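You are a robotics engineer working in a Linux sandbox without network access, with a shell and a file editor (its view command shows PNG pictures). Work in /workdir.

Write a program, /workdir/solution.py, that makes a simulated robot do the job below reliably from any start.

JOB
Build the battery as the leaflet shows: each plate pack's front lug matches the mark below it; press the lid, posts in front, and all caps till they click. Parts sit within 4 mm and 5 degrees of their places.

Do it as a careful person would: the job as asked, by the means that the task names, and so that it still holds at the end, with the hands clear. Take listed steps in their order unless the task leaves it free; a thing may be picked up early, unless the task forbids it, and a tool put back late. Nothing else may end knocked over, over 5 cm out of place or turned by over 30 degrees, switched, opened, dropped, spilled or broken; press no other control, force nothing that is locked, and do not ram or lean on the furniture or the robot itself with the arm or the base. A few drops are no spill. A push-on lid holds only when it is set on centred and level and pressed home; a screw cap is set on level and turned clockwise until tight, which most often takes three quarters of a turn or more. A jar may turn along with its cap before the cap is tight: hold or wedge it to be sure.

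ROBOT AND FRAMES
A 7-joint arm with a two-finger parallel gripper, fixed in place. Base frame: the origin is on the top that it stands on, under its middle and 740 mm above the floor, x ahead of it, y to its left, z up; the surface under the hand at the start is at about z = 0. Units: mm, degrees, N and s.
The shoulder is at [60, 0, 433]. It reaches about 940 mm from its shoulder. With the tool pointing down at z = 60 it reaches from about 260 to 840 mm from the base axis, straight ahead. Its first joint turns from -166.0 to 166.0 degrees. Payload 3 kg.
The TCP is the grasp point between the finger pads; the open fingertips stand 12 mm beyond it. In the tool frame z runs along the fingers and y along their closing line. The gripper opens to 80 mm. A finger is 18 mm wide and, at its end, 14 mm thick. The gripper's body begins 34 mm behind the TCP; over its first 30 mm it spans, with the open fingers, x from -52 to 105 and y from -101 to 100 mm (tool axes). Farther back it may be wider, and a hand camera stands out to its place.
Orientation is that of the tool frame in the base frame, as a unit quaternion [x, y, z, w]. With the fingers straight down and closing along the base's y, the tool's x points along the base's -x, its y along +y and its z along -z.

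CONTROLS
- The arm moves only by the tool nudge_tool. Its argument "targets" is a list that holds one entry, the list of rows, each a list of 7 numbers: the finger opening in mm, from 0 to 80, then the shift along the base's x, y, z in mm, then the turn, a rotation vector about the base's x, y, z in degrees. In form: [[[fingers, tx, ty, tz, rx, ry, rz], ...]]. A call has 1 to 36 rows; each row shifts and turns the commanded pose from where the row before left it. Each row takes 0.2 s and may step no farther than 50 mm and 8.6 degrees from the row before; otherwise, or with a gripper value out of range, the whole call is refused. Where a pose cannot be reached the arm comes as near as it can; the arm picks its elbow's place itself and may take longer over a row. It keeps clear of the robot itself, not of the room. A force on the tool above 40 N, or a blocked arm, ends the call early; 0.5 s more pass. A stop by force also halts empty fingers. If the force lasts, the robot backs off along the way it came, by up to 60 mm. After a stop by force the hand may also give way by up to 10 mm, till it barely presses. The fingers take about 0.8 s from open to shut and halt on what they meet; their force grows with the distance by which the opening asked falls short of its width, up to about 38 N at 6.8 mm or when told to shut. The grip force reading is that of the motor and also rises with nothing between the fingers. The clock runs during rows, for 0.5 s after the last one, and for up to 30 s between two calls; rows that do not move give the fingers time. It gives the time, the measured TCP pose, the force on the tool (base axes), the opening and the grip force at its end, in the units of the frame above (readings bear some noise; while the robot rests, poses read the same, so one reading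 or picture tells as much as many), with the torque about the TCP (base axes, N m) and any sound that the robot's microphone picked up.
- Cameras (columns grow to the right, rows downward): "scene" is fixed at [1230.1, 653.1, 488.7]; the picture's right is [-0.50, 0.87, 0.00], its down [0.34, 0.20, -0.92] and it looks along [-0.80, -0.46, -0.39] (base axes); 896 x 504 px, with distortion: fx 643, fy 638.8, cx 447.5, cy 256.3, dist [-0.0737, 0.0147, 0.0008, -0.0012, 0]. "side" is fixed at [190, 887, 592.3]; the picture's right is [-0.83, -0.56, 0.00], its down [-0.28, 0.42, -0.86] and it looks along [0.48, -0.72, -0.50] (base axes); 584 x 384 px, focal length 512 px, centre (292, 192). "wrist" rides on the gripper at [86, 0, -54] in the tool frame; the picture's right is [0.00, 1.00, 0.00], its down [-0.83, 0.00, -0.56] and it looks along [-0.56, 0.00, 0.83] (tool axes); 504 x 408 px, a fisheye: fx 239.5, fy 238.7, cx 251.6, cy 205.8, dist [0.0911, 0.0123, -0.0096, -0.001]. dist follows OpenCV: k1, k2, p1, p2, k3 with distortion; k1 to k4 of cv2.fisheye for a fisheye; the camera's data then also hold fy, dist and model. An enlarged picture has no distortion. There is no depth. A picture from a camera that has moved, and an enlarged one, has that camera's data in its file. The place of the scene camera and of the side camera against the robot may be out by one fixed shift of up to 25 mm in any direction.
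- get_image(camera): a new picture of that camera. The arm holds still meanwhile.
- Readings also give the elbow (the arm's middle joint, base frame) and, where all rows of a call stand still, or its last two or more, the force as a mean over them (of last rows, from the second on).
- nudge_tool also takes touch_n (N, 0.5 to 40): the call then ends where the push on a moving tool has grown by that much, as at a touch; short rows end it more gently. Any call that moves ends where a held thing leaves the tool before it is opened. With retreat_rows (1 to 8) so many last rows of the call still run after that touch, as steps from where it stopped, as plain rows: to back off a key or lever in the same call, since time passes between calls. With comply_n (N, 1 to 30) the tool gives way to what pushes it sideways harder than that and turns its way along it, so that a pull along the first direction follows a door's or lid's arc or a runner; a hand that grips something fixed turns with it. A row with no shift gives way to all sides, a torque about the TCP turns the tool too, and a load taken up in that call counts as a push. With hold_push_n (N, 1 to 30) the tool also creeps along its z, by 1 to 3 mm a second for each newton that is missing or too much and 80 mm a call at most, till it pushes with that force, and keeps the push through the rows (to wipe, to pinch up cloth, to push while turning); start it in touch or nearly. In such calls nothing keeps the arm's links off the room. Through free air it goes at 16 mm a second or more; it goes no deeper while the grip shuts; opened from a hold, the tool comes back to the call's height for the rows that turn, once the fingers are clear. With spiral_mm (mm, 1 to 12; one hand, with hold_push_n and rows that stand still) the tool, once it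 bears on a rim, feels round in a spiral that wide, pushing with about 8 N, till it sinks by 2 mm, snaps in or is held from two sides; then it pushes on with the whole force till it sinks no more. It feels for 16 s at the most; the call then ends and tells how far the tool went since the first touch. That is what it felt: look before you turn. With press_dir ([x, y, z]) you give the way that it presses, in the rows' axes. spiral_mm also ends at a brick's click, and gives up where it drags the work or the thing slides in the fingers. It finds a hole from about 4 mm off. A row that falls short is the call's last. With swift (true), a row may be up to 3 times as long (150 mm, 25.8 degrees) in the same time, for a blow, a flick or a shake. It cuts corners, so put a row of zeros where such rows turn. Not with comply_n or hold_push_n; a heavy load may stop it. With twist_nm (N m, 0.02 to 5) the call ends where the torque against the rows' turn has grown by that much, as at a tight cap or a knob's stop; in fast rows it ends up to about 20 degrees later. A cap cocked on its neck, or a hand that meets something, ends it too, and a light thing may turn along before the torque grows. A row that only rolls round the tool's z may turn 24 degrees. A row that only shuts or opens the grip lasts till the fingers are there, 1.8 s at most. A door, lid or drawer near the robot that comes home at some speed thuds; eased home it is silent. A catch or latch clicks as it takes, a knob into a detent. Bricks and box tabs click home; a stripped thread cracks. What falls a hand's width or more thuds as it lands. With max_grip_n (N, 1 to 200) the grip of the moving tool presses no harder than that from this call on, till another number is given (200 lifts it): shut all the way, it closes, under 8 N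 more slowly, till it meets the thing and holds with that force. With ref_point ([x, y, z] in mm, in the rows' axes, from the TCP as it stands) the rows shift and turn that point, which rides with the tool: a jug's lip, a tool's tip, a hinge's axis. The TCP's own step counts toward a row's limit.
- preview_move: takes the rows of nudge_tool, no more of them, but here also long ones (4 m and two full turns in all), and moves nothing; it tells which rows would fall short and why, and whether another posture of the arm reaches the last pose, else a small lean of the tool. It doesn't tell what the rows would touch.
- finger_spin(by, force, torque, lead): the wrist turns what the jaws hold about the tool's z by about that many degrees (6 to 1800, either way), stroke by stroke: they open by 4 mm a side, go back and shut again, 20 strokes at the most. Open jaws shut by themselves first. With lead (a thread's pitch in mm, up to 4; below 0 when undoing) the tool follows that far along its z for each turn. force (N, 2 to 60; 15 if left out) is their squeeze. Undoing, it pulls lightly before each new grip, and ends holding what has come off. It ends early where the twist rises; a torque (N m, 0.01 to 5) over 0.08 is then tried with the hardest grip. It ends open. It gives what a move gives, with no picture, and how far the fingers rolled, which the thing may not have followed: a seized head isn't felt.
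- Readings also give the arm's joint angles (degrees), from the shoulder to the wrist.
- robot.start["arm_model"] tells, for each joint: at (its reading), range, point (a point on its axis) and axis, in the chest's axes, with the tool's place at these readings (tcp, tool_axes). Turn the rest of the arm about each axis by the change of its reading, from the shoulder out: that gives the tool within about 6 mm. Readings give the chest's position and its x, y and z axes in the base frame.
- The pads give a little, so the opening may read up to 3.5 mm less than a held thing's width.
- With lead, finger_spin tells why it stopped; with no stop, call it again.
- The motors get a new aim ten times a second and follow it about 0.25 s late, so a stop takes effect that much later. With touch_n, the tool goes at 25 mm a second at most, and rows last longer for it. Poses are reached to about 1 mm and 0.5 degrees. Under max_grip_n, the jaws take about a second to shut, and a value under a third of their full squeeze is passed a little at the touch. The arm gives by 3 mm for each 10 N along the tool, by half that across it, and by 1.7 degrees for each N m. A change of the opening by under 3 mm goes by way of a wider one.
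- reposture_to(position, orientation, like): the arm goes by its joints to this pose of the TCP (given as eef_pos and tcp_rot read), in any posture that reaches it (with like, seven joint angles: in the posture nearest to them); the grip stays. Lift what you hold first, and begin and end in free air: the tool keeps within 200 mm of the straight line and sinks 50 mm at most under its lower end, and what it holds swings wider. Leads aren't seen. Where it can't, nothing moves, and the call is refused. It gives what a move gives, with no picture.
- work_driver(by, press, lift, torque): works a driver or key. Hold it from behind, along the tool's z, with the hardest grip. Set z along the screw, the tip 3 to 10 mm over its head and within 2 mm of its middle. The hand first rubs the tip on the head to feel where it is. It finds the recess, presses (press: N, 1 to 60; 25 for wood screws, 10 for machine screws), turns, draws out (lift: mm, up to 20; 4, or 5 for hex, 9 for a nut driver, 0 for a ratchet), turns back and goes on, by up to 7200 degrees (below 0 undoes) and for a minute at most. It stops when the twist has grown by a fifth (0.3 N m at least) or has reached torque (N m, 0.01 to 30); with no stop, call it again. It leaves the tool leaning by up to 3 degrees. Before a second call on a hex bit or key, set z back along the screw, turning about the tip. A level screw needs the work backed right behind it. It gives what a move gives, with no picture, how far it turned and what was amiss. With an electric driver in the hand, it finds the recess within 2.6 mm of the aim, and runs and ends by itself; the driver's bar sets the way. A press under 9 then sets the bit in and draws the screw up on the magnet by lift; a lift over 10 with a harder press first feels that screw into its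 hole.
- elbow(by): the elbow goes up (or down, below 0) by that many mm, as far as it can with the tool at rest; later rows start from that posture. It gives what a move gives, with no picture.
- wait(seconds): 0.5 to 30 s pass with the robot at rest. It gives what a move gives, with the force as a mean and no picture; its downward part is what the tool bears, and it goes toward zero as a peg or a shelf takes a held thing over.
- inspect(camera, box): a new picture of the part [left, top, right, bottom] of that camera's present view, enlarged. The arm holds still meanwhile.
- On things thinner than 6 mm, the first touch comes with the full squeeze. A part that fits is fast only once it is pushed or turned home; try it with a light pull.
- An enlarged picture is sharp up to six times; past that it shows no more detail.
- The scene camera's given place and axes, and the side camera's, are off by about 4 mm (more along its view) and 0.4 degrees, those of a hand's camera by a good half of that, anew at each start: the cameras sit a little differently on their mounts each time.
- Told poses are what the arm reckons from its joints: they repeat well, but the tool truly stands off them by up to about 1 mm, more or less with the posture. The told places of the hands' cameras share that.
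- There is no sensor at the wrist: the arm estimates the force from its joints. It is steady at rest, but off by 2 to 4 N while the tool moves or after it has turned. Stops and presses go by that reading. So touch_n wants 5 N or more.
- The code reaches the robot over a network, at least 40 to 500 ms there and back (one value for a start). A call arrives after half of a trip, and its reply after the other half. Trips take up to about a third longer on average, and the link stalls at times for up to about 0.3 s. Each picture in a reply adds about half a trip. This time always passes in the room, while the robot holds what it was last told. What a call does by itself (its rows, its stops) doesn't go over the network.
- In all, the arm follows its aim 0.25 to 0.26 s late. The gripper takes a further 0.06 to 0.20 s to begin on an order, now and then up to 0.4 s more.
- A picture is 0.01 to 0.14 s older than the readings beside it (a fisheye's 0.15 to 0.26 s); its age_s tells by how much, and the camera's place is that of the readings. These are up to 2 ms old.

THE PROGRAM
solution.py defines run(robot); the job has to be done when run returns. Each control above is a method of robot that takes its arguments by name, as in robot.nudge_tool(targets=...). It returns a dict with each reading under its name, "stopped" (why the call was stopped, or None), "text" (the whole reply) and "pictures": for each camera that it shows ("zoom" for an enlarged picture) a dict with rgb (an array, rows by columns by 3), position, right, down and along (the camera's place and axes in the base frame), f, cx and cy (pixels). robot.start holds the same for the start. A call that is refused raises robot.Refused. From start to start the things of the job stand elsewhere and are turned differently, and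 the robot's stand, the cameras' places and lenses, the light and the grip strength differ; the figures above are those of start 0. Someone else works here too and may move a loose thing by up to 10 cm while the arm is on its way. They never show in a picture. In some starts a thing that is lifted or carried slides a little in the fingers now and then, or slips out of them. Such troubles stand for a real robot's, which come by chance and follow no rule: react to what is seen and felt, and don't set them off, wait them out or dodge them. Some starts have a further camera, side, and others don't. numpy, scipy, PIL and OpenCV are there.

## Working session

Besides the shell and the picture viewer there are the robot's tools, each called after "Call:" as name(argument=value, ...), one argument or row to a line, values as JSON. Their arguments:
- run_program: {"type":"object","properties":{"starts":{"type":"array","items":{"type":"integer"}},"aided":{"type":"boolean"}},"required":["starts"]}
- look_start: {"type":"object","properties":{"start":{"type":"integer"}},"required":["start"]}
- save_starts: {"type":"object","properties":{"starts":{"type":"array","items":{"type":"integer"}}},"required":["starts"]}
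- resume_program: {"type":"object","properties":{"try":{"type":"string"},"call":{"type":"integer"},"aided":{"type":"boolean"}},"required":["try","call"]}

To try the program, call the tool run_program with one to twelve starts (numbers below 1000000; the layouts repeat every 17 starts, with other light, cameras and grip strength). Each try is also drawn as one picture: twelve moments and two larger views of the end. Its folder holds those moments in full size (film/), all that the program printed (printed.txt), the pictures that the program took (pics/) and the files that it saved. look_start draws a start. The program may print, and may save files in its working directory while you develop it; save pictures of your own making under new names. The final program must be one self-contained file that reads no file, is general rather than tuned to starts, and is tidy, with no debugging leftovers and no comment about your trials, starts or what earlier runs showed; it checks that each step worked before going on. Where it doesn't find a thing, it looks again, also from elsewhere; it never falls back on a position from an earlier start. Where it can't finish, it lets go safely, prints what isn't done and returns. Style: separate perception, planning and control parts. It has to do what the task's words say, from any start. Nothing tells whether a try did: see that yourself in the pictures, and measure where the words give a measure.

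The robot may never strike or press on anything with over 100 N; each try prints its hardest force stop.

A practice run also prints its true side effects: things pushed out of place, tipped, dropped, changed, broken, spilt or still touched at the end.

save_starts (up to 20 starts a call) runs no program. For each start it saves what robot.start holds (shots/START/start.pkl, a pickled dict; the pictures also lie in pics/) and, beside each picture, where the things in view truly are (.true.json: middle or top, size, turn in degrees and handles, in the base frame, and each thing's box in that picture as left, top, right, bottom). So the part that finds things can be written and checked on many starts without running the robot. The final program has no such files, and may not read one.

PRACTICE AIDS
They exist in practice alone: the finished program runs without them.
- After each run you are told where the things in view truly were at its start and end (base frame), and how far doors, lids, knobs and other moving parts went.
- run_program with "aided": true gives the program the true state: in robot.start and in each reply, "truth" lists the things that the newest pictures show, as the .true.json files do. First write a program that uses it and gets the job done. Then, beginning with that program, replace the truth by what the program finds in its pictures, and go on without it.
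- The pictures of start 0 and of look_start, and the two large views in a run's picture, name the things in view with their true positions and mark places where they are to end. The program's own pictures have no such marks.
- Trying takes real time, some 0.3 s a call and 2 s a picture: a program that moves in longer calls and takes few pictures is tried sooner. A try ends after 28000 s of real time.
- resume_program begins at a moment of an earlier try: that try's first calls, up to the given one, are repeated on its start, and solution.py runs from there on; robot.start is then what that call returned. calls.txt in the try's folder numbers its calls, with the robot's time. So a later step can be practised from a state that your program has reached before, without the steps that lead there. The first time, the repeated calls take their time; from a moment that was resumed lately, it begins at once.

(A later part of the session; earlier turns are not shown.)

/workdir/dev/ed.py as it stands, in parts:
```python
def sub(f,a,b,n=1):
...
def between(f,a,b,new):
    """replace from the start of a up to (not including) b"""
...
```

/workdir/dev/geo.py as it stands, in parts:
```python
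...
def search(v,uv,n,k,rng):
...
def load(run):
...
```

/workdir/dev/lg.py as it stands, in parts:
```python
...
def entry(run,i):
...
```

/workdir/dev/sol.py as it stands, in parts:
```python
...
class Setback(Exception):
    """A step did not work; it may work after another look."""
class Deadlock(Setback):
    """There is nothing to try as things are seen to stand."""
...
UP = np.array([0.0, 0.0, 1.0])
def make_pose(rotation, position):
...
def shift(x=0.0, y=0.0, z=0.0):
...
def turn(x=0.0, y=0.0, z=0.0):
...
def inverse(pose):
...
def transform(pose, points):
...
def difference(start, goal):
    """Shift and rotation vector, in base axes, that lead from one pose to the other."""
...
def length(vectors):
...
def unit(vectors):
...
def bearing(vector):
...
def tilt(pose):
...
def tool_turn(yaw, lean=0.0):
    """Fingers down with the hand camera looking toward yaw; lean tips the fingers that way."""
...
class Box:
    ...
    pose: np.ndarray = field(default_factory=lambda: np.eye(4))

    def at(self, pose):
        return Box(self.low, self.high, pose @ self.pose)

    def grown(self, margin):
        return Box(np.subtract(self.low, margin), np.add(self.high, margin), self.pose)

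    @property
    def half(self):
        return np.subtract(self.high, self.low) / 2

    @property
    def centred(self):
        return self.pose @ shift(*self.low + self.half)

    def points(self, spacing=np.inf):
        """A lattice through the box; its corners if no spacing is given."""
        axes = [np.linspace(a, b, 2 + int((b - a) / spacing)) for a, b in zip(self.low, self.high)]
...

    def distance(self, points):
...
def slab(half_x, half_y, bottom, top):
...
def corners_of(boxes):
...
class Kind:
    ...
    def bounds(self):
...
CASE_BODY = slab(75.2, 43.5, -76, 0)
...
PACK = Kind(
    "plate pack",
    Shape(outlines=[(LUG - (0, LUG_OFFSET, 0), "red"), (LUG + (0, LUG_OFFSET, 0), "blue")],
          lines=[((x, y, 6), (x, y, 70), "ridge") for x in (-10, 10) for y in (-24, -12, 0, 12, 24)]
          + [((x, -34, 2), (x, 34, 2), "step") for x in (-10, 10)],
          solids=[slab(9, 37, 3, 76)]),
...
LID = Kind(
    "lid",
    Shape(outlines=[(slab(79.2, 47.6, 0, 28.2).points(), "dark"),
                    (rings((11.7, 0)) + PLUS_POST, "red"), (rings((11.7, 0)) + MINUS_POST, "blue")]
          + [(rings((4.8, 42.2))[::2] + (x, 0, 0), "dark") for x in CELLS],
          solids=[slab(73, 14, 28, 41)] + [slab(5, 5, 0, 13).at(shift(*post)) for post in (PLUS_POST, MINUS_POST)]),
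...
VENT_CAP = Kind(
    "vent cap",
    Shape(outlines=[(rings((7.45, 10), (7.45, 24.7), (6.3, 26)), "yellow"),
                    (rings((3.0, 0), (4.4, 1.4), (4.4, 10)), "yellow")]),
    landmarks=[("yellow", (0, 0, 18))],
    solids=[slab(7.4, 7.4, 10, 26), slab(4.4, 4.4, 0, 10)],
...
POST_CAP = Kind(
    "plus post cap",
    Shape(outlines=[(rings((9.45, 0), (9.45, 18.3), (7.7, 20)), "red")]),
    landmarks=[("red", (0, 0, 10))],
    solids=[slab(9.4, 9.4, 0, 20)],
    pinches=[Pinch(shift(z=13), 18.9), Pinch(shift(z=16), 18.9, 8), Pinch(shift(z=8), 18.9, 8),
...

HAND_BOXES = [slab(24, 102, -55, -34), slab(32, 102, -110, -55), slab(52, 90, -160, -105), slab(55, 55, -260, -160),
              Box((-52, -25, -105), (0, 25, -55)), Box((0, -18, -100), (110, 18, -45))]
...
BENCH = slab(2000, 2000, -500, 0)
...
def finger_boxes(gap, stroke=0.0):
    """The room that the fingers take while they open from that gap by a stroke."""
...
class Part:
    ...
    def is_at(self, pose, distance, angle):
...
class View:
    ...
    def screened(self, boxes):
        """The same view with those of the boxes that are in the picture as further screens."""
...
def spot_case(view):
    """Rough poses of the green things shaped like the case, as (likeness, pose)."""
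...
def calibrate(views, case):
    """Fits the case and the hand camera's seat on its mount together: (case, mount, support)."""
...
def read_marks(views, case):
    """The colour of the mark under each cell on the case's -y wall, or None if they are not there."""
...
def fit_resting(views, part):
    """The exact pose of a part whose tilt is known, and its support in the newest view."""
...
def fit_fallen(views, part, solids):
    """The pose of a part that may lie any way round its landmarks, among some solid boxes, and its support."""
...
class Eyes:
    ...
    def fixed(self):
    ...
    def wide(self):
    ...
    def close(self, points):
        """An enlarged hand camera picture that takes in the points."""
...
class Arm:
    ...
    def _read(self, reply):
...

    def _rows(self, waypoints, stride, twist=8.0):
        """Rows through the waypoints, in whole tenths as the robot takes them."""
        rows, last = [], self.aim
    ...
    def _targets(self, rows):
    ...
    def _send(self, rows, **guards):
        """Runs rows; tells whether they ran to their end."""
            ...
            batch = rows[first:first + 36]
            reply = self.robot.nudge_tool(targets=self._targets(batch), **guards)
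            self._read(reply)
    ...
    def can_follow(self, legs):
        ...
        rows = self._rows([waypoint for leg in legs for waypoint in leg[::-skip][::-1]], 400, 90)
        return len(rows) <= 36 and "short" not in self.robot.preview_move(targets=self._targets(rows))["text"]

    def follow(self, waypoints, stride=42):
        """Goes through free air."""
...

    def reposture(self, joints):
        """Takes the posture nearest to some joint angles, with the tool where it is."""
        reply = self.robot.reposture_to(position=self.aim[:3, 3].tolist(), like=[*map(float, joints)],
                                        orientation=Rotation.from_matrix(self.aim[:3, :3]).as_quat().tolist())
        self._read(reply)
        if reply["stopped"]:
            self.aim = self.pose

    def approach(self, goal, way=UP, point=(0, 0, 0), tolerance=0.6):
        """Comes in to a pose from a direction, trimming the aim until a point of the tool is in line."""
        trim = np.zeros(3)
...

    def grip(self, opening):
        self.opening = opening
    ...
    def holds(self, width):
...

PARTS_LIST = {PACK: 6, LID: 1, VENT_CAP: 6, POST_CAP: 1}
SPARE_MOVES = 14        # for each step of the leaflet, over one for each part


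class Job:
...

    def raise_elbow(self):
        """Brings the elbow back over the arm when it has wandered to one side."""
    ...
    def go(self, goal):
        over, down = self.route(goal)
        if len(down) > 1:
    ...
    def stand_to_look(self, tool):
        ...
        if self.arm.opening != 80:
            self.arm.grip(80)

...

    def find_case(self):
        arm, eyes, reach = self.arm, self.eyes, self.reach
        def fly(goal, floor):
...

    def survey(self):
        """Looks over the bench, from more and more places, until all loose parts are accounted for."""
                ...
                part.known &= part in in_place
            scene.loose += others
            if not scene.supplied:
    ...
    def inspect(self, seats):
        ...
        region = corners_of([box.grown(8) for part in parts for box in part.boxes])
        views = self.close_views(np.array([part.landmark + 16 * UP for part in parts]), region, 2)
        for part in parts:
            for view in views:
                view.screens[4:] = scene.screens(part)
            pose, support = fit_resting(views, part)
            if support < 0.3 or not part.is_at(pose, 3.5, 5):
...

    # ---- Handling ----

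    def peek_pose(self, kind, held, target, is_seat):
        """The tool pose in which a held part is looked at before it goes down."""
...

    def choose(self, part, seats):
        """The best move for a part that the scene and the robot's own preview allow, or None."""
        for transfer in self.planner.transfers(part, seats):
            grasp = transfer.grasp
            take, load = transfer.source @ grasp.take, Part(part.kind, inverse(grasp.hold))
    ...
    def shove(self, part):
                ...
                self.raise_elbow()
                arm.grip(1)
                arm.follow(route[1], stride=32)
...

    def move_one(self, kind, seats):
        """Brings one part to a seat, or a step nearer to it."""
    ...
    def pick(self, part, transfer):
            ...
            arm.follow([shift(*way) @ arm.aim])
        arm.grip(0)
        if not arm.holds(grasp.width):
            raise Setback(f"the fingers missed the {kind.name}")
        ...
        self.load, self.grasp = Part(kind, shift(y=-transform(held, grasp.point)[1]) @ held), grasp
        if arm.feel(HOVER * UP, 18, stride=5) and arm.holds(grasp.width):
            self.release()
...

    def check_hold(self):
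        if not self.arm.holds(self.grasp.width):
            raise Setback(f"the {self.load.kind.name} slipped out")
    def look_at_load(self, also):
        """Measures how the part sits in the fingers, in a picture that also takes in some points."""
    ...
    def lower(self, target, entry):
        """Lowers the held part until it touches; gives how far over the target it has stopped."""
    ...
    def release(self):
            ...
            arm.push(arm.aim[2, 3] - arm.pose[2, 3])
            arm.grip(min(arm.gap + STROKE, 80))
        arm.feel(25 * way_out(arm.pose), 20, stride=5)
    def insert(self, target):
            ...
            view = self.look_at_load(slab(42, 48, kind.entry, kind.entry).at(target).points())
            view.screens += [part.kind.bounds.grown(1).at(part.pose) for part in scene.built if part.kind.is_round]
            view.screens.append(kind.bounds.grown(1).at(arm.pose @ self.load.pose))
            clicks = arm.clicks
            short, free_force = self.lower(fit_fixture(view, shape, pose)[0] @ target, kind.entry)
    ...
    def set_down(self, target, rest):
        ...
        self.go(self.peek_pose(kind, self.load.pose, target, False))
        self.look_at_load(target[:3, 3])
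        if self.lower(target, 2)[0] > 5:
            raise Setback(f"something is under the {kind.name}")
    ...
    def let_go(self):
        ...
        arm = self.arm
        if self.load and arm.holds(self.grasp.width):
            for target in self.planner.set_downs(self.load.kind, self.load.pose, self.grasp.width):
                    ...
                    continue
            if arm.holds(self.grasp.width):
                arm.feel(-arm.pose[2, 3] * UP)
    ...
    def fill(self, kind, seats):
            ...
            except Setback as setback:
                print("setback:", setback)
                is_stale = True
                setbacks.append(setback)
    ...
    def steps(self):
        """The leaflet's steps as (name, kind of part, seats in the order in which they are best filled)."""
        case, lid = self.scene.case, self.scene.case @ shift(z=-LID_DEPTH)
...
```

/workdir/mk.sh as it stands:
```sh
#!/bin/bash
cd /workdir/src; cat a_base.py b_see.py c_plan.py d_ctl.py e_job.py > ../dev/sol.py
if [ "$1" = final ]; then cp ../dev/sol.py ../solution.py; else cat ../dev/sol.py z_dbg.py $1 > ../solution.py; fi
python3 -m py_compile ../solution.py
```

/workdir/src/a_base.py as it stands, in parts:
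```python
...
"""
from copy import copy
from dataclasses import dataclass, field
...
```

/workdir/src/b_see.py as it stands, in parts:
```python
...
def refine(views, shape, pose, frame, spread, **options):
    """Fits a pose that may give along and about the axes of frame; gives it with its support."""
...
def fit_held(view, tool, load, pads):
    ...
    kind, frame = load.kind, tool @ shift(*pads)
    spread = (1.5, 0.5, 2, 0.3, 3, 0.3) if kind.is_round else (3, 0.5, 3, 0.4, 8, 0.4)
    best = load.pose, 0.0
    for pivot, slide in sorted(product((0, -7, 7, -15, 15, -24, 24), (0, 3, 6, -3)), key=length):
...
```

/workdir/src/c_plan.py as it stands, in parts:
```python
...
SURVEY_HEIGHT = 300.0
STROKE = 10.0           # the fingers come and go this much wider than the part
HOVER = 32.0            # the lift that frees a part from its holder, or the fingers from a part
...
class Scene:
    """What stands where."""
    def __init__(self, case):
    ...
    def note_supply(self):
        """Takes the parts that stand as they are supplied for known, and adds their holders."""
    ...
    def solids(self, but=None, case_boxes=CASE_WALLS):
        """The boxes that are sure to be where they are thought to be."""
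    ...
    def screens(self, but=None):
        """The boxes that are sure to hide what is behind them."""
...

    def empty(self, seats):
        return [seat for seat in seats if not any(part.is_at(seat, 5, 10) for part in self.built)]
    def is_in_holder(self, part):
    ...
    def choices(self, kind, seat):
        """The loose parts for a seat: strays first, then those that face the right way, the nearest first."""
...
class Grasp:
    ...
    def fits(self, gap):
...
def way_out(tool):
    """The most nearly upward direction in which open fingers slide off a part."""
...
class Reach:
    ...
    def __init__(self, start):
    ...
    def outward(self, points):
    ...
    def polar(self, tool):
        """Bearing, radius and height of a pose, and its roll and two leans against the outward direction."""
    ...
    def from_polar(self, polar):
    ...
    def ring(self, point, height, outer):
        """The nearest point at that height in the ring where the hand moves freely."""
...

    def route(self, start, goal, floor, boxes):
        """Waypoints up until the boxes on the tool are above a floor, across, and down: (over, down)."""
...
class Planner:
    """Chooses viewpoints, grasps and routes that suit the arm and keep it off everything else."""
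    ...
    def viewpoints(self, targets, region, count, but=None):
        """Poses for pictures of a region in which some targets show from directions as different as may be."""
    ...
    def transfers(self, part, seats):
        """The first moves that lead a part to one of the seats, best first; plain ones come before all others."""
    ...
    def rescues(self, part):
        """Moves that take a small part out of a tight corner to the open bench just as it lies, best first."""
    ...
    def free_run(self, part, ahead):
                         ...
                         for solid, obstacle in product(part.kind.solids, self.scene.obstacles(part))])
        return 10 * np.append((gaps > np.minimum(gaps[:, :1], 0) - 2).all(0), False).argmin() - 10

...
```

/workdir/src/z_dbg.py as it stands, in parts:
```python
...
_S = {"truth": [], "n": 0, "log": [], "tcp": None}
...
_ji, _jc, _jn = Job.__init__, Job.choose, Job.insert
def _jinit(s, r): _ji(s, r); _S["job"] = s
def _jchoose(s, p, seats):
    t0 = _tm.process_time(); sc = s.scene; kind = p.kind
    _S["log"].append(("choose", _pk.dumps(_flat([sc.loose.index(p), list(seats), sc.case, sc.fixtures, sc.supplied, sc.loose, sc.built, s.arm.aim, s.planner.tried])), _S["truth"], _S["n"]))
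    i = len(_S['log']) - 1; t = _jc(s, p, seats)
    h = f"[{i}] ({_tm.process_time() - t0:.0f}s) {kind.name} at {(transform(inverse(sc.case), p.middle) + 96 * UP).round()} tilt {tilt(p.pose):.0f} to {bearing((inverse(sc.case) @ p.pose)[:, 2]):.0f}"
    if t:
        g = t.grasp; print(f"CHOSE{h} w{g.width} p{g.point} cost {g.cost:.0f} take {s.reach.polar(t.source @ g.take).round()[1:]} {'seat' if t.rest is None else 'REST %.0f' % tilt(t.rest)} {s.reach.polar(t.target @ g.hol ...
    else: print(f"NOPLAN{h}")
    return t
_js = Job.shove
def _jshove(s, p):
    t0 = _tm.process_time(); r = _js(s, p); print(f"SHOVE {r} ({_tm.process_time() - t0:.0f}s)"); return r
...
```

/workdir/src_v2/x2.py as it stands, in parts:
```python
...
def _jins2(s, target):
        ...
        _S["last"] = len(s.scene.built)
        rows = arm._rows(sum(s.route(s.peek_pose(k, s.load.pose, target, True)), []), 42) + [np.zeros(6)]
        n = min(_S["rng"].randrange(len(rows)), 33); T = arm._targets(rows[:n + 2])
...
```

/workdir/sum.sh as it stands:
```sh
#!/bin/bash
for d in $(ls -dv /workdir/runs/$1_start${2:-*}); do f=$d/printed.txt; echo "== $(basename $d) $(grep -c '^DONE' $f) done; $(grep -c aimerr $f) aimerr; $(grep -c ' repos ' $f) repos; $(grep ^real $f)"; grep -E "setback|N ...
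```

```bash
cd /workdir; cat > dev/e3.py <<'EOF'
from ed import *
sub('c_plan.py','np.minimum(gaps[:, :1], 0) - 2)','np.minimum(gaps[:, :1], 0) - 3.5)')
# ---- control
between('d_ctl.py','    def _rows(','        """Rows through','''    def _call(self, control, **arguments):
        try:
            return control(**arguments)
        except self.robot.Refused as refusal:
            raise Setback(f"the robot refused a move ({refusal})") from refusal

    def _rows(self, waypoints, stride, twist=8.0):
''')
sub('d_ctl.py','reply = self.robot.nudge_tool(targets','reply = self._call(self.robot.nudge_tool, targets')
sub('d_ctl.py','''        return len(rows) <= 36 and "short" not in self.robot.preview_move(targets=self._targets(rows))["text"]
''','''        with suppress(Setback):
            return "short" not in self._call(self.robot.preview_move, targets=self._targets(rows))["text"]
        return False
''')
between('d_ctl.py','    def reposture','    def approach','''    def reposture(self, joints):
        """Takes the posture nearest to some joint angles, if it can, with the tool where it is."""
        with suppress(Setback):
            reply = self._call(self.robot.reposture_to, position=self.aim[:3, 3].tolist(), like=[*map(float, joints)],
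                               orientation=Rotation.from_matrix(self.aim[:3, :3]).as_quat().tolist())
            self._read(reply)
            if reply["stopped"]:
                self.aim = self.pose

''')
between('d_ctl.py','    def grip',None,'''    def open(self, opening):
        self.opening = opening
        self._send([np.zeros(6)])

    def shut(self, force):
        self.opening = 0
        self._send([np.zeros(6)], max_grip_n=force)


''')
# ---- job
f='e_job.py'
sub(f,'''over one for each part
''','''over one for each part
FULL_GRIP, LIGHT_GRIP = 200, 8
''')
between(f,'    def route(self','    def raise_elbow','''    def route(self, goal, gap):
        route = self.planner.route(self.arm.aim, goal, gap, self.load.boxes if self.load else ())
        if route is None:
            raise Setback("there is no free way for the hand")
        return route

''')
sub(f,'over, down = self.route(goal)','over, down = self.route(goal, self.arm.gap)')
sub(f,'self.arm.grip(80)','self.arm.open(80)')
between(f,'    def find_case','    def survey','''    def fly(self, goal, floor=0.0):
        """Moves high over the bench, before it is known what stands there."""
        self.arm.follow(sum(self.reach.route(self.arm.aim, goal, floor, finger_boxes(80)), []))

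    def guess_case(self):
        """Rough poses of the case: from the first pictures, then from a look round with the hand camera."""
        def likeliest(views):
            guesses = sorted((guess for view in views for guess in spot_case(view)), key=lambda guess: -guess[0])
            return [pose for _, pose in guesses[:2]]

        yield from likeliest(self.eyes.fixed() + [self.eyes.wide()])
        for heading, roll in ((0, 0), (20, 60), (-20, -60), (-60, -60)):
            self.fly(self.reach.from_polar((heading, 380, 420, roll, 0, 0)))
            yield from likeliest([self.eyes.wide()])

    def find_case(self):
        """Measures the case, and the hand camera against it, and reads its marks."""
        eyes, reach = self.eyes, self.reach

        def station(target, yaw, height, distance):
            point = transform(shift(*target) @ turn(z=yaw), (eyes.camera_in_tool[0, 3] - distance, 0, 0))
            return shift(*reach.ring(point, height, 740)) @ tool_turn(yaw)

        for guess in self.guess_case():
            above = station(guess[:3, 3], bearing(reach.outward(guess[:3, 3])), SURVEY_HEIGHT, 110)
            self.fly(make_pose(self.arm.aim[:3, :3], above[:3, 3] + 30 * UP), SURVEY_HEIGHT + 18)
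            self.fly(above)
            likeness, case = max(spot_case(eyes.wide()), key=lambda entry: entry[0], default=(0, None))
            if likeness < 0.75:
                continue
            stations = [station(case[:3, 3], bearing(case[:, 0]) + yaw, height, distance)
                        for yaw, height, distance in ((90, 195, 135), (-90, 195, 135), (0, 225, 86), (180, 225, 86))]
            stations = stations[:2] + [min(stations[2:], key=lambda tool: abs(reach.polar(tool)[3]))]
            views = [eyes.close(CASE_BODY.at(case).grown(10).points(40))]
            for tool in sorted(stations, key=lambda tool: reach.polar(tool)[3]):
                self.fly(tool)
                views.append(eyes.close(slab(88, 56, -25, 0).at(case).points(40)))
            case, mount, support = calibrate(views, case)
            if support < 0.6:
                continue
            eyes.mount = eyes.mount @ mount
            for view in views:
                view.pose = view.pose @ mount
            for case in (case, case @ turn(z=180)):
                self.marks = read_marks(views, case)
                if self.marks:
                    self.scene = Scene(case)
                    self.planner = Planner(reach, self.scene, eyes.camera_in_tool)
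                    return
        raise Setback("the case was not found")

''')
between(f,'            scene.loose += others','    # ---- Handling','''            scene.loose = others + scene.loose
            if not scene.supplied:
                scene.note_supply()
            self.study()
            if all(map(scene.has_all, PARTS_LIST)):
                return

    def close_views(self, targets, region, count, but=None):
        views = []
        for tool in self.planner.viewpoints(targets, region, count, but):
            self.stand_to_look(tool)
            views.append(self.eyes.close(region))
        return views

    def study(self):
        """Finds out from close by how the doubtful parts lie, and forgets those that are not there."""
        scene = self.scene
        for part in [part for part in scene.loose if not part.known]:
            is_double = any(other.known and length(other.landmark - part.landmark) < 10 for other in scene.loose + scene.built)
            if not is_double and not scene.has_all(part.kind):
                radius = length(corners_of(part.boxes) - part.landmark).max()
                region = part.landmark + (radius + 10) * unit(slab(1, 1, -1, 1).points(0.9))
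                region[:, 2] = np.maximum(region[:, 2], 0)
                views = [view.screened(scene.screens(part)) for view in self.close_views(part.landmarks, region, 3, part)]
                part.pose, support = fit_fallen(views, part, [BENCH] + scene.solids(part))
                part.known = support > 0.55
            if not part.known:
                scene.loose.remove(part)

    def inspect(self, seats):
        """Looks at the parts in these seats; any that is not there counts as loose again."""
        scene = self.scene
        parts = [part for part in scene.built if any(part.is_at(seat, 5, 10) for seat in seats)]
        tops = np.array([part.landmark + 16 * UP for part in parts])
        region = np.vstack([Box(-22 * np.ones(3), 22 * np.ones(3), shift(*point)).points()
                            for part in parts for point in transform(part.pose, part.kind.shape.corners[::8])])
        views = self.close_views(tops, region, 2)
        for part in parts:
            pose, support = fit_resting([view.screened(scene.screens(part)) for view in views], part)
            if support < 0.3 or not part.is_at(pose, 3.5, 5):
                scene.built.remove(part)
                scene.loose.append(Part(part.kind, part.pose, known=False))

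''')
sub(f,'''        tops = np.array([part.landmark + 16 * UP for part in parts])
        region = np.vstack([Box(-22 * np.ones(3), 22 * np.ones(3), shift(*point)).points()
                            for part in parts for point in transform(part.pose, part.kind.shape.corners[::8])])
        views = self.close_views(tops, region, 2)
''','''        views = self.close_views(np.array([part.landmark + 16 * UP for part in parts]),
                                 np.vstack([part.region for part in parts]), 2)
''')
sub('a_base.py','''    @property
    def landmarks(self):''','''    @property
    def region(self):
        """Points that a picture has to take in to show its outlines."""
        corners = self.kind.shape.corners
        return Box(corners.min(0), corners.max(0), self.pose).grown(8).points(40)

    @property
    def landmarks(self):''')
sub(f,'PARTS_LIST = {PACK: 6, LID: 1, VENT_CAP: 6, POST_CAP: 1}\n','')
sub('a_base.py','HAND_BOXES = [','PARTS_LIST = {PACK: 6, LID: 1, VENT_CAP: 6, POST_CAP: 1}\n\nHAND_BOXES = [')
sub('c_plan.py','''    def empty(self''','''    def has_all(self, kind):
        return sum(part.kind is kind and part.known for part in self.loose + self.built) >= PARTS_LIST[kind]

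    def empty(self''')
sub(f,'''    def choose(self, part, seats):
        """The best move for a part that the scene and the robot's own preview allow, or None."""
        for transfer in self.planner.transfers(part, seats):
''','''    def choose(self, part, transfers):
        """The first of the transfers that the scene and the robot's own preview allow, or None."""
        for transfer in transfers:
''')
sub(f,'arm.grip(1)','arm.open(1)')
between(f,'    def move_one','            pose, support = fit_resting(views, part)','''    def carry(self, part, transfers):
        """Makes the first of the transfers that can be made; tells whether there was one."""
        transfer = self.choose(part, transfers)
        if transfer:
            self.pick(part, transfer)
            if transfer.rest is None:
                self.insert(transfer.target)
            else:
                self.set_down(transfer.target, transfer.rest)
        return transfer is not None

    def move_one(self, kind, seats):
        """Brings one part to a seat, or a step nearer to it."""
        parts = self.scene.choices(kind, seats[0])
        strays = [part for part in parts if not self.scene.is_in_holder(part)]
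        if any(self.carry(part, self.planner.transfers(part, seats)) for part in parts):
            return
        if kind.is_round and any(self.carry(part, self.planner.rescues(part)) for part in strays):
            return
        if not any(map(self.shove, strays)):
            raise Deadlock(f"no {kind.name} is in sight and within reach")
        self.survey()

    def pick(self, part, transfer):
        arm, kind, grasp = self.arm, part.kind, transfer.grasp
        part.pose = transfer.source
        take, views = part.pose @ grasp.take, []
        way = way_out(take)
        for is_near in (False, True):
            over, down = self.route(shift(*HOVER * way) @ take, grasp.width + STROKE)
            if is_near:
                arm.opening = grasp.width + STROKE
                arm.follow(down, stride=32)
            else:
                arm.follow(over)
                self.raise_elbow()
            views.append(self.eyes.close(part.region).screened(self.scene.screens(part)))
''')
sub(f,'''        arm.grip(0)
        if not arm.holds(grasp.width):''','''        arm.shut(LIGHT_GRIP if grasp.is_rough else FULL_GRIP)
        if not grasp.fits(arm.gap):''')
sub(f,'stride=5) and arm.holds(grasp.width):','stride=5) and self.holds():')
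sub(f,'''    def check_hold(self):
        if not self.arm.holds(self.grasp.width):''','''    def holds(self):
        return self.load is not None and self.arm.opening == 0 and self.grasp.fits(self.arm.gap)

    def check_hold(self):
        if not self.holds():''')
sub(f,'arm.grip(min(','arm.open(min(')
sub(f,'''            view.screens += [part.kind.bounds.grown(1).at(part.pose) for part in scene.built if part.kind.is_round]
            view.screens.append(kind.bounds.grown(1).at(arm.pose @ self.load.pose))
''','''            in_front = [part for part in scene.built if part.kind.is_round] + [Part(kind, arm.pose @ self.load.pose)]
            view = view.screened([part.kind.bounds.grown(1).at(part.pose) for part in in_front])
''')
sub(f,'''        self.look_at_load(target[:3, 3])
        if self.lower(target, 2)[0] > 5:''','''        if not self.grasp.is_rough:
            self.look_at_load(target[:3, 3])
        if self.lower(target, 4)[0] > 6:''')
sub(f,'if self.load and arm.holds(self.grasp.width):','if self.holds():')
sub(f,'if arm.holds(self.grasp.width):','if self.holds():')
sub(f,'''                print("setback:", setback)
''','')
sub(f,'as (name, kind of part, seats','as (kind of part, seats')
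# debug
sub('z_dbg.py','def _jchoose(s, p, seats):\n','def _jchoose(s, p, transfers):\n    seats = _S["seats"]\n')
sub('z_dbg.py','t = _jc(s, p, seats)','t = _jc(s, p, transfers)')
sub('z_dbg.py','''_js = Job.shove
''','''_jm = Job.move_one
def _jmove(s, k, seats): _S["seats"] = seats; return _jm(s, k, seats)
Job.move_one = _jmove
def _sbinit(s, m): Exception.__init__(s, m); print("setback:", m)
Setback.__init__ = _sbinit
_js = Job.shove
''')
sub('z_dbg.py','''print(f"CHOSE{h} w{g.width}''','''print(f"CHOSE{h} {'ROUGH ' * g.is_rough}w{g.width}''')
sub('x2.py','s.route(s.peek_pose(k, s.load.pose, target, True))','s.route(s.peek_pose(k, s.load.pose, target, True), arm.gap)')
EOF
cd dev; python3 e3.py; cd ..; ./mk.sh x2.py; python3 -m pyflakes dev/sol.py 2>/dev/null; grep -n "fit_held\[.*lid" runs/01[345]_start8/printed.txt | cut -c1-260; grep -A12 "CHOSE.* lid " runs/015_start8/printed.txt | grep -o "#[0-9]* .*F\[[^]]*\]\|held.*tilt [0-9]*" | head -20
```

```text
72:fit_held[16] @68 (0.1s) support 0.98 slide [-0.37  0.72 -0.67  0.2   2.79 -0.07] plate pack mid [522.1 206.6 179.3] yaw 179.7 tilt 2.5 | ERR [1.1 0.6 0.3] true yaw 180.0 tilt 2
91:fit_held[21] @85 (0.1s) support 0.94 slide [ 0.09  0.56 -1.28 -0.05  0.46 -0.15] plate pack mid [572.3 206.1 179.5] yaw 179.9 tilt 0.5 | ERR [1.3 0.1 0.5] true yaw 180.0 tilt 0
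110:fit_held[26] @102 (0.1s) support 0.97 slide [ 0.14  0.86 -0.98 -0.    0.32 -0.1 ] plate pack mid [621.6 206.9 179.4] yaw 179.9 tilt 0.4 | ERR [1.6 0.9 0.4] true yaw -180.0 tilt 0
138:fit_held[34] @127 (0.1s) support 0.93 slide [ 0.65  0.58 -0.4   0.03  0.43 -0.13] plate pack mid [498.7 206.9 178.7] yaw -0.2 tilt 0.4 | ERR [0.7 0.9 0.7] true yaw 0.0 tilt 0
196:fit_held[46] @190 (0.8s) support 0.91 slide [  2.61  -0.29   2.1   -0.14 -31.67   0.23] plate pack mid [297.7 360.9  81.8] yaw 56.3 tilt 31.4 | ERR [ 0.7  0.9 -0.2] true yaw 57.0 tilt 31
220:fit_held[51] @216 (0.1s) support 0.94 slide [ 1.37  0.99 -0.72 -0.37 -0.58 -0.13] plate pack mid [547.5 207.  179.1] yaw -0.1 tilt 0.4 | ERR [1.5 1.  0.1] true yaw 0.0 tilt 1
269:fit_held[61] @267 (1.3s) support 0.93 slide [  3.1   -0.59   3.84   0.13 -31.87  -0.02] plate pack mid [284.8 383.   82.1] yaw 176.4 tilt 31.9 | ERR [0.8 1.  0.1] true yaw 176.0 tilt 31
293:fit_held[66] @293 (0.0s) support 0.92 slide [-0.83  0.5   0.77  0.27  0.18  0.08] plate pack mid [598.1 205.8 178. ] yaw 0.2 tilt 0.4 | ERR [ 1.1 -0.2  1. ] true yaw 0.0 tilt 0
320:fit_held[74] @317 (0.3s) support 0.88 slide [-1.3   0.63  2.02  0.43 -1.1  -0.14] lid mid [607.8 206.4 147.5] yaw 179.9 tilt 1.2 | ERR [ 1.8  0.4 -0.5] true yaw 180.0 tilt 3
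#307 t556.6 nudge n35 [758.9, 353.1, 178.6] F[-0.7, 1.5, 0.3]
#308 t558.2 repos n0 [759.1, 353.3, 179.1] F[-0.3, 0.6, 0.0]
#310 t560.0 nudge n5 [758.8, 354.6, 76.0] F[0.2, -0.6, 0.0]
#312 t561.6 nudge n4 [760.4, 354.9, 60.4] F[1.7, 1.0, 1.4]
#313 t563.3 nudge n6 [761.9, 355.5, 45.3] F[-1.5, 0.5, -0.4]
#314 t564.3 nudge n1 [761.7, 355.6, 45.4] F[-1.2, 0.2, -0.7]
#315 t566.2 nudge n7 [761.9, 355.3, 76.5] F[-0.5, 0.4, -2.8]
held [-0.2 -2.4 23.4] tilt 1
#316 t570.0 nudge n16 [605.9, 206.0, 171.7] F[0.2, 0.0, -3.2]
held [-0.1  0.1 23.7] tilt 3
held[74] @317 (0.3s) support 0.88 slide [-1.3   0.63  2.02  0.43 -1.1  -0.14] lid mid [607.8 206.4 147.5] yaw 179.9 tilt 1.2 | ERR [ 1.8  0.4 -0.5] true yaw 180.0 tilt 3
```

```bash
cd /workdir; cat > dev/t1.py <<'EOF'
from lg import *
import re
for f in sorted(glob.glob('/workdir/runs/01[345]*/printed.txt')):
  r,st=map(int,re.search(r'(\d+)_start(\d+)',f).groups())
  for l in open(f):
    if l.startswith('fit_held') and ' lid ' in l:
        i=int(re.search(r'\[(\d+)\]',l)[1])
        n,(view,tool,load,pads),t=entry((r,st),i); out=[]
        for sx in (0.4,1.5,4):
            pose,s=refine([view],LID.shape,tool@load.pose,tool@shift(*pads),(3,.5,3,sx,8,.4),reaches=(32,16,8,3))
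            out.append(f"{s:.2f} {difference(load.pose,inverse(tool)@pose)[3:5]} t{tilt(pose):.1f}")
        print(r,st,*out,l.split('true')[1].strip())
EOF
cd dev; python3 t1.py
```

```text
14 4 0.94 [-0.07 -0.2 ] t0.5 0.94 [-0.1  -0.21] t0.5 0.94 [-0.1  -0.21] t0.5 yaw 180.0 tilt 0
15 15 0.92 [ 0.19 -0.53] t0.5 0.92 [ 0.31 -0.52] t0.5 0.92 [ 0.32 -0.53] t0.5 yaw 0.0 tilt 0
15 8 0.81 [ 0.5  -0.89] t1.0 0.88 [ 2.04 -0.36] t2.1 0.89 [ 2.22 -0.32] t2.3 yaw 180.0 tilt 3
```

```bash
cd /workdir; cat > dev/e4.py <<'EOF'
from ed import *
sub('b_see.py','''    spread = (1.5, 0.5, 2, 0.3, 3, 0.3) if kind.is_round else (3, 0.5, 3, 0.4, 8, 0.4)
''','''    skew = max(max(pinch.skews) for pinch in kind.pinches)
    spread = (1.5, 0.5, 2, 0.3, 3, 0.3) if kind.is_round else (3, 0.5, 3, 0.4 + skew / 6, 8, 0.4)
''')
sub('a_base.py','from copy import copy','from contextlib import suppress\nfrom copy import copy')
EOF
cd dev; python3 e4.py; cd ..; ./mk.sh x2.py; nproc
```

```text
2
```

Call:
run_program(
  starts=[3,7,9,10,14,8],
  aided=true,
)

```text
start 3: the program ran to its end; ended at 705 s after 391 calls; force stops 0; side effects: none; picture: runs/016_start3/film.png
truly, at the start (base frame, mm): plate pack middle [835.0, 105.0, 57.0], turned 180.0 degrees; plate pack middle [785.0, 105.0, 57.0], turned 180.0 degrees; plate pack middle [735.0, 105.0, 57.0], turned 180.0 degrees; plate pack middle [385.0, 105.0, 57.0], turned 0.0 degrees; plate pack middle [335.0, 105.0, 57.0], turned 0.0 degrees; plate pack middle [285.0, 105.0, 57.0], turned 0.0 degrees; battery lid middle [788.0, 374.0, 22.0], turned 76.0 degrees; vent cap middle [335.0, 260.0, 21.0], turned 180.0 degrees; vent cap middle [295.0, 260.0, 21.0], turned 180.0 degrees; vent cap middle [255.0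, 260.0, 21.0], turned 180.0 degrees; vent cap middle [335.0, 220.0, 21.0], turned 180.0 degrees; vent cap middle [295.0, 220.0, 21.0], turned 180.0 degrees; vent cap middle [255.0, 220.0, 21.0], turned 180.0 degrees; plus post cap middle [482.0, 341.0, 10.0], turned 147.0 degrees
truly, at the end (base frame, mm): plate pack middle [621.0, 204.0, 62.0], turned -180.0 degrees; plate pack middle [571.0, 205.0, 62.0], turned -179.0 degrees; plate pack middle [523.0, 205.0, 62.0], turned -179.0 degrees; plate pack middle [499.0, 205.0, 62.0], turned 0.0 degrees; plate pack middle [547.0, 205.0, 62.0], turned 0.0 degrees; plate pack middle [596.0, 205.0, 62.0], turned 0.0 degrees; battery lid middle [713.0, 421.0, 22.0], turned 132.0 degrees; vent cap middle [335.0, 260.0, 21.0], turned 180.0 degrees; vent cap middle [295.0, 260.0, 21.0], turned 180.0 degrees; vent cap middle [255.0, 260.0, 21.0], turned 180.0 degrees; vent cap middle [335.0, 220.0, 21.0], turned 180.0 degrees; vent cap middle [295.0, 220.0, 21.0], turned 180.0 degrees; vent cap middle [255.0, 220.0, 21.0], turned 180.0 degrees; plus post cap middle [482.0, 341.0, 10.0], turned 147.0 degrees; battery case middle [560.0, 205.0, 52.0], turned -180.0 degrees; leaflet middle [647.0, -148.0, 133.0], turned 178.0 degrees

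start 7: the program ran to its end; ended at 2172 s after 1067 calls; force stops 0; side effects: none; picture: runs/016_start7/film.png
truly, at the start (base frame, mm): plate pack middle [630.0, -481.0, 57.0], turned 135.0 degrees; plate pack middle [594.0, -445.0, 57.0], turned 135.0 degrees; plate pack middle [559.0, -410.0, 57.0], turned 135.0 degrees; plate pack middle [311.0, -163.0, 57.0], turned -45.0 degrees; plate pack middle [276.0, -127.0, 57.0], turned -45.0 degrees; plate pack middle [240.0, -92.0, 57.0], turned -45.0 degrees; battery lid middle [837.0, -302.0, 22.0], turned -59.0 degrees; vent cap middle [385.0, -18.0, 21.0], turned 135.0 degrees; vent cap middle [357.0, 11.0, 21.0], turned 135.0 degrees; vent cap middle [329.0, 39.0, 21.0], turned 135.0 degrees; vent cap middle [357.0, -46.0, 21.0], turned 135.0 degrees; vent cap middle [329.0, -18.0, 21.0], turned 135.0 degrees; vent cap middle [301.0, 11.0, 21.0], turned 135.0 degrees; plus post cap middle [523.0, -110.0, 10.0], turned 145.0 degrees; battery case middle [506.0, -215.0, 52.0], turned 135.0 degrees; leaflet middle [384.0, -487.0, 133.0], turned 133.0 degrees
truly, at the end (base frame, mm): plate pack middle [549.0, -259.0, 62.0], turned 135.0 degrees; plate pack middle [515.0, -224.0, 62.0], turned 135.0 degrees; plate pack middle [480.0, -189.0, 62.0], turned 135.0 degrees; plate pack middle [463.0, -172.0, 62.0], turned -45.0 degrees; plate pack middle [497.0, -207.0, 62.0], turned -45.0 degrees; plate pack middle [532.0, -241.0, 62.0], turned -45.0 degrees; battery lid middle [507.0, -216.0, 111.0], turned 135.0 degrees; vent cap middle [481.0, -190.0, 136.0], turned 110.0 degrees; vent cap middle [515.0, -224.0, 136.0], turned -110.0 degrees; vent cap middle [329.0, 39.0,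 21.0], turned 135.0 degrees; vent cap middle [464.0, -172.0, 136.0], turned -94.0 degrees; vent cap middle [498.0, -207.0, 136.0], turned 95.0 degrees; vent cap middle [533.0, -242.0, 136.0], turned 64.0 degrees; plus post cap middle [523.0, -110.0, 10.0], turned 145.0 degrees; battery case middle [506.0, -215.0, 52.0], turned 135.0 degrees; leaflet middle [384.0, -487.0, 133.0], turned 133.0 degrees

start 9: the program ran to its end; ended at 1204 s after 769 calls; force stops 0; side effects: none; picture: runs/016_start9/film.png
truly, at the start (base frame, mm): plate pack middle [835.0, 105.0, 57.0], turned 180.0 degrees; plate pack middle [785.0, 105.0, 57.0], turned 180.0 degrees; plate pack middle [735.0, 105.0, 57.0], turned 180.0 degrees; plate pack middle [385.0, 105.0, 57.0], turned 0.0 degrees; plate pack middle [335.0, 105.0, 57.0], turned 0.0 degrees; plate pack middle [285.0, 105.0, 57.0], turned 0.0 degrees; battery lid middle [810.0, 343.0, 22.0], turned -27.0 degrees; vent cap middle [335.0, 260.0, 21.0], turned 180.0 degrees; vent cap middle [295.0, 260.0, 21.0], turned 180.0 degrees; vent cap middle [255.0, 260.0, 21.0], turned 180.0 degrees; vent cap middle [335.0, 220.0, 21.0], turned 180.0 degrees; vent cap middle [295.0, 220.0, 21.0], turned 180.0 degrees; vent cap middle [255.0, 220.0, 21.0], turned 180.0 degrees; plus post cap middle [404.0, 312.0, 10.0], turned 151.0 degrees; battery case middle [560.0, 205.0, 52.0], turned 180.0 degrees
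truly, at the end (base frame, mm): plate pack middle [622.0, 206.0, 62.0], turned -180.0 degrees; plate pack middle [573.0, 205.0, 62.0], turned -180.0 degrees; plate pack middle [524.0, 206.0, 62.0], turned -180.0 degrees; plate pack middle [500.0, 206.0, 62.0], turned 0.0 degrees; plate pack middle [549.0, 206.0, 62.0], turned 0.0 degrees; plate pack middle [598.0, 206.0, 62.0], turned 0.0 degrees; battery lid middle [561.0, 206.0, 111.0], turned 180.0 degrees; vent cap middle [524.0, 206.0, 136.0], turned 177.0 degrees; vent cap middle [573.0, 206.0, 136.0], turned 175.0 degrees; vent cap middle [622.0, 206.0, 136.0], turned 157.0 degrees; vent cap middle [500.0, 206.0, 136.0], turned 132.0 degrees; vent cap middle [549.0, 206.0, 136.0], turned 174.0 degrees; vent cap middle [598.0, 206.0, 136.0], turned 172.0 degrees; plus post cap middle [619.0, 239.0, 129.0], turned -142.0 degrees; battery case middle [560.0, 205.0, 52.0], turned -180.0 degrees; leaflet middle [497.0, -84.0, 133.0], turned -178.0 degrees

start 10: the program ran to its end; ended at 1261 s after 748 calls; force stops 0; side effects: none; picture: runs/016_start10/film.png
truly, at the start (base frame, mm): plate pack middle [5.0, -785.0, 57.0], turned 90.0 degrees; plate pack middle [5.0, -735.0, 57.0], turned 90.0 degrees; plate pack middle [5.0, -685.0, 57.0], turned 90.0 degrees; plate pack middle [5.0, -335.0, 57.0], turned -90.0 degrees; plate pack middle [5.0, -285.0, 57.0], turned -90.0 degrees; plate pack middle [5.0, -235.0, 57.0], turned -90.0 degrees; battery lid middle [153.0, -803.0, 22.0], turned 11.0 degrees; vent cap middle [160.0, -285.0, 21.0], turned 90.0 degrees; vent cap middle [160.0, -245.0, 21.0], turned 90.0 degrees; vent cap middle [160.0, -205.0, 21.0], turned 90.0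 degrees; vent cap middle [120.0, -285.0, 21.0], turned 90.0 degrees; vent cap middle [120.0, -245.0, 21.0], turned 90.0 degrees; vent cap middle [120.0, -205.0, 21.0], turned 90.0 degrees; plus post cap middle [241.0, -529.0, 10.0], turned 86.0 degrees; battery case middle [105.0, -510.0, 52.0], turned 90.0 degrees
truly, at the end (base frame, mm): plate pack middle [105.0, -547.0, 62.0], turned -90.0 degrees; plate pack middle [105.0, -572.0, 62.0], turned 90.0 degrees; plate pack middle [105.0, -523.0, 62.0], turned 90.0 degrees; plate pack middle [105.0, -450.0, 62.0], turned -91.0 degrees; plate pack middle [105.0, -474.0, 62.0], turned 90.0 degrees; plate pack middle [105.0, -498.0, 62.0], turned -90.0 degrees; battery lid middle [105.0, -510.0, 112.0], turned 90.0 degrees; vent cap middle [112.0, -366.0, 8.0], turned 91.0 degrees; vent cap middle [105.0, -498.0, 136.0], turned -124.0 degrees; vent cap middle [160.0, -205.0, 21.0], turned 90.0 degrees; vent cap middle [105.0, -449.0, 136.0], turned -12.0 degrees; vent cap middle [105.0, -474.0, 136.0], turned 69.0 degrees; vent cap middle [120.0, -205.0, 21.0], turned 90.0 degrees; plus post cap middle [241.0, -529.0, 10.0], turned 86.0 degrees; battery case middle [105.0, -510.0, 52.0], turned 90.0 degrees; leaflet middle [-211.0, -631.0, 133.0], turned 82.0 degrees

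start 14: the program ran to its end; ended at 489 s after 243 calls; force stops 0; side effects: none; picture: runs/016_start14/film.png
truly, at the start (base frame, mm): plate pack middle [835.0, 105.0, 57.0], turned 180.0 degrees; plate pack middle [785.0, 105.0, 57.0], turned 180.0 degrees; plate pack middle [735.0, 105.0, 57.0], turned 180.0 degrees; plate pack middle [385.0, 105.0, 57.0], turned 0.0 degrees; plate pack middle [335.0, 105.0, 57.0], turned 0.0 degrees; plate pack middle [285.0, 105.0, 57.0], turned 0.0 degrees; battery lid middle [847.0, 286.0, 22.0], turned 43.0 degrees; vent cap middle [335.0, 260.0, 21.0], turned 180.0 degrees; vent cap middle [295.0, 260.0, 21.0], turned 180.0 degrees; vent cap middle [255.0, 260.0, 21.0], turned 180.0 degrees; vent cap middle [335.0, 220.0, 21.0], turned 180.0 degrees; vent cap middle [295.0, 220.0, 21.0], turned 180.0 degrees; vent cap middle [255.0, 220.0, 21.0], turned 180.0 degrees; plus post cap middle [421.0, 182.0, 10.0], turned 158.0 degrees
truly, at the end (base frame, mm): plate pack middle [620.0, 205.0, 62.0], turned 180.0 degrees; plate pack middle [572.0, 205.0, 62.0], turned 180.0 degrees; plate pack middle [524.0, 205.0, 62.0], turned -180.0 degrees; plate pack middle [499.0, 205.0, 62.0], turned 0.0 degrees; plate pack middle [478.0, 81.0, 10.0], turned -124.0 degrees; plate pack middle [547.0, 205.0, 62.0], turned 0.0 degrees; battery lid middle [847.0, 286.0, 22.0], turned 43.0 degrees; vent cap middle [335.0, 260.0, 21.0], turned 180.0 degrees; vent cap middle [295.0, 260.0, 21.0], turned 180.0 degrees; vent cap middle [255.0, 260.0, 21.0], turned 180.0 degrees; vent cap middle [335.0, 220.0, 21.0], turned 180.0 degrees; vent cap middle [295.0, 220.0, 21.0], turned 180.0 degrees; vent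 cap middle [255.0, 220.0, 21.0], turned 180.0 degrees; plus post cap middle [421.0, 182.0, 10.0], turned 158.0 degrees; battery case middle [560.0, 205.0, 52.0], turned -180.0 degrees; leaflet middle [608.0, -120.0, 133.0], turned 174.0 degrees

start 8: the program ran to its end; ended at 423 s after 240 calls; force stops 0; side effects: none; picture: runs/016_start8/film.png
truly, at the start (base frame, mm): plate pack middle [835.0, 105.0, 57.0], turned 180.0 degrees; plate pack middle [785.0, 105.0, 57.0], turned 180.0 degrees; plate pack middle [735.0, 105.0, 57.0], turned 180.0 degrees; plate pack middle [385.0, 105.0, 57.0], turned 0.0 degrees; plate pack middle [335.0, 105.0, 57.0], turned 0.0 degrees; plate pack middle [285.0, 105.0, 57.0], turned 0.0 degrees; battery lid middle [762.0, 355.0, 22.0], turned 116.0 degrees; vent cap middle [335.0, 260.0, 21.0], turned 180.0 degrees; vent cap middle [295.0, 260.0, 21.0], turned 180.0 degrees; vent cap middle [255.0, 260.0, 21.0], turned 180.0 degrees; vent cap middle [335.0, 220.0, 21.0], turned 180.0 degrees; vent cap middle [295.0, 220.0, 21.0], turned 180.0 degrees; vent cap middle [255.0, 220.0, 21.0], turned 180.0 degrees; plus post cap middle [426.0, 213.0, 10.0], turned 30.0 degrees; leaflet middle [540.0, -146.0, 133.0], turned -177.0 degrees
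truly, at the end (base frame, mm): plate pack middle [622.0, 205.0, 62.0], turned -180.0 degrees; plate pack middle [573.0, 206.0, 62.0], turned 180.0 degrees; plate pack middle [524.0, 207.0, 62.0], turned 180.0 degrees; plate pack middle [490.0, 105.0, 10.0], turned 171.0 degrees; plate pack middle [500.0, 205.0, 62.0], turned 0.0 degrees; plate pack middle [548.0, 205.0, 62.0], turned 0.0 degrees; battery lid middle [762.0, 355.0, 22.0], turned 116.0 degrees; vent cap middle [335.0, 260.0, 21.0], turned 180.0 degrees; vent cap middle [295.0, 260.0, 21.0], turned 180.0 degrees; vent cap middle [255.0, 260.0, 21.0], turned 180.0 degrees; vent cap middle [335.0, 220.0, 21.0], turned 180.0 degrees; vent cap middle [295.0, 220.0, 21.0], turned 180.0 degrees; vent cap middle [255.0, 220.0, 21.0], turned 180.0 degrees; plus post cap middle [426.0, 213.0, 10.0], turned 30.0 degrees; battery case middle [560.0, 205.0, 52.0], turned -180.0 degrees; leaflet middle [540.0, -146.0, 133.0], turned -177.0 degrees
```

```bash
cd /workdir; for s in 3 14 8; do W=175 H=60 ./sum.sh 016 $s | tail -22; done
```

```text
== 016_start3 5 done; 0 aimerr; 34 repos; real 681 cpu 89
DROP plate pack at [-93. 27. 182.]
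setback: dropped
fit_fallen[17] @77 (5.9s) support 0.92 plate pack mid [716.2 184.8 27.9] yaw 123.8 tilt 72.1 | ERR [ 0.2 0.8 -0.1] true yaw 124.0 tilt 72
CHOSE[18] (10s) plate pack at [-156. 21. 28.] tilt 72 to 144 w45.8 p[ 0. 0. 92.] cost 40 take [709. 48. -52. 6. 12.] REST 0 [484. 96. 91. 60. 1.]
fit_fallen[22] @104 (6.4s) support 0.79 plate pack mid [359.9 380.3 51.6] yaw -38.8 tilt 0.0 | ERR [-0.1 0.3 0.6] true yaw -38.0 tilt 0
DROP plate pack at [-62. 0. 179.]
setback: dropped
fit_fallen[32] @154 (10.4s) support 0.97 plate pack mid [620.6 204.5 63. ] yaw -179.8 tilt 0.0 | ERR [-0.4 0.5 -0. ] true yaw 180.0 tilt 0
 #185 t341.0 n7 [335.9, 105.6, 138.2] F[1.1, 0.4, -2.7] g0.0/17.1 stopped in row 7: the held thing left the tool; 
DROP plate pack at [ 65. 25. 182.]
setback: dropped
fit_fallen[45] @209 (20.7s) support 0.85 plate pack mid [333.3 106.2 57.5] yaw 0.0 tilt 1.3 | ERR [-1.7 0.2 0.5] true yaw 0.0 tilt 0
CHOSE[46] (0s) plate pack at [227. 99. 58.] tilt 1 to 179 w45.8 p[ 0. 0. 92.] cost 8 take [295. 107. -21. 3. 8.] seat [530. 112. -23. 3. 7.]
DROP lid at [-21. -51. 157.]
setback: dropped
setback: no lid is in sight and within reach
Not done, because no lid is in sight and within reach. Still to fit: 1 x lid, 6 x vent cap, 1 x plus post cap.
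== 016_start14 5 done; 0 aimerr; 10 repos; real 476 cpu 56
DROP plate pack at [-175. 100. 176.]
setback: dropped
fit_fallen[12] @59 (14.0s) support 0.87 plate pack mid [735.4 103.2 57.6] yaw 179.6 tilt 0.0 | ERR [ 0.4 -0.8 0.6] true yaw 180.0 tilt 0
DROP plate pack at [175. 100. 151.]
setback: dropped
fit_fallen[35] @148 (13.6s) support 0.93 plate pack mid [385.2 104.3 57.2] yaw -0.1 tilt 0.0 | ERR [-0.8 0.3 0.2] true yaw 0.0 tilt 0
DROP plate pack at [171. 76. 182.]
setback: dropped
fit_fallen[45] @195 (6.8s) support 0.91 plate pack mid [476.9 81.2 9.9] yaw 4.4 tilt 89.1 | ERR [-1.1 0.2 -0.1] true yaw -124.0 tilt 90
NOPLAN[46] (0s) plate pack at [ 83. 124. 10.] tilt 89 to -178
NOPLAN[52] (0s) plate pack at [ 83. 124. 10.] tilt 89 to -178
SHOVE False (3s)
setback: no plate pack is in sight and within reach
NOPLAN[54] (0s) plate pack at [ 83. 124. 10.] tilt 89 to -178
SHOVE False (3s)
setback: no plate pack is in sight and within reach
NOPLAN[56] (0s) plate pack at [ 83. 124. 10.] tilt 89 to -178
SHOVE False (4s)
setback: no plate pack is in sight and within reach
Not done, because no plate pack is in sight and within reach. Still to fit: 1 x plate pack, 1 x lid, 6 x vent cap, 1 x plus post cap.
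== 016_start8 5 done; 0 aimerr; 9 repos; real 461 cpu 63
DROP plate pack at [ 37. 1. 179.]
setback: dropped
fit_fallen[12] @57 (10.2s) support 0.87 plate pack mid [618.9 230. 106.2] yaw -176.2 tilt 89.9 | ERR [-0.1 1. 0.2] true yaw 127.0 tilt 90
CHOSE[13] (11s) plate pack at [-58. -24. 106.] tilt 90 to 175 w45.8 p[ 0. 0. 92.] cost 36 take [646. 113. -26. 16. 34.] REST 0 [632. 97. 120. 45. 27.]
fit_fallen[17] @85 (9.3s) support 0.88 plate pack mid [561.4 380.2 51.1] yaw -22.8 tilt 0.0 | ERR [0.4 0.2 0.1] true yaw -23.0 tilt 0
DROP plate pack at [105. 44. 182.]
setback: dropped
fit_fallen[40] @173 (6.2s) support 0.90 plate pack mid [490. 105.3 9.7] yaw 20.5 tilt 89.3 | ERR [-0. 0.3 -0.3] true yaw 171.0 tilt 90
NOPLAN[41] (0s) plate pack at [ 71. 100. 10.] tilt 89 to -180
NOPLAN[47] (0s) plate pack at [ 71. 100. 10.] tilt 89 to -180
NOPLAN[53] (0s) plate pack at [ 71. 100. 10.] tilt 89 to -180
SHOVE False (4s)
setback: no plate pack is in sight and within reach
NOPLAN[55] (0s) plate pack at [ 71. 100. 10.] tilt 89 to -180
SHOVE False (4s)
setback: no plate pack is in sight and within reach
NOPLAN[57] (0s) plate pack at [ 71. 100. 10.] tilt 89 to -180
SHOVE False (5s)
setback: no plate pack is in sight and within reach
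Not done, because no plate pack is in sight and within reach. Still to fit: 1 x plate pack, 1 x lid, 6 x vent cap, 1 x plus post cap.
```

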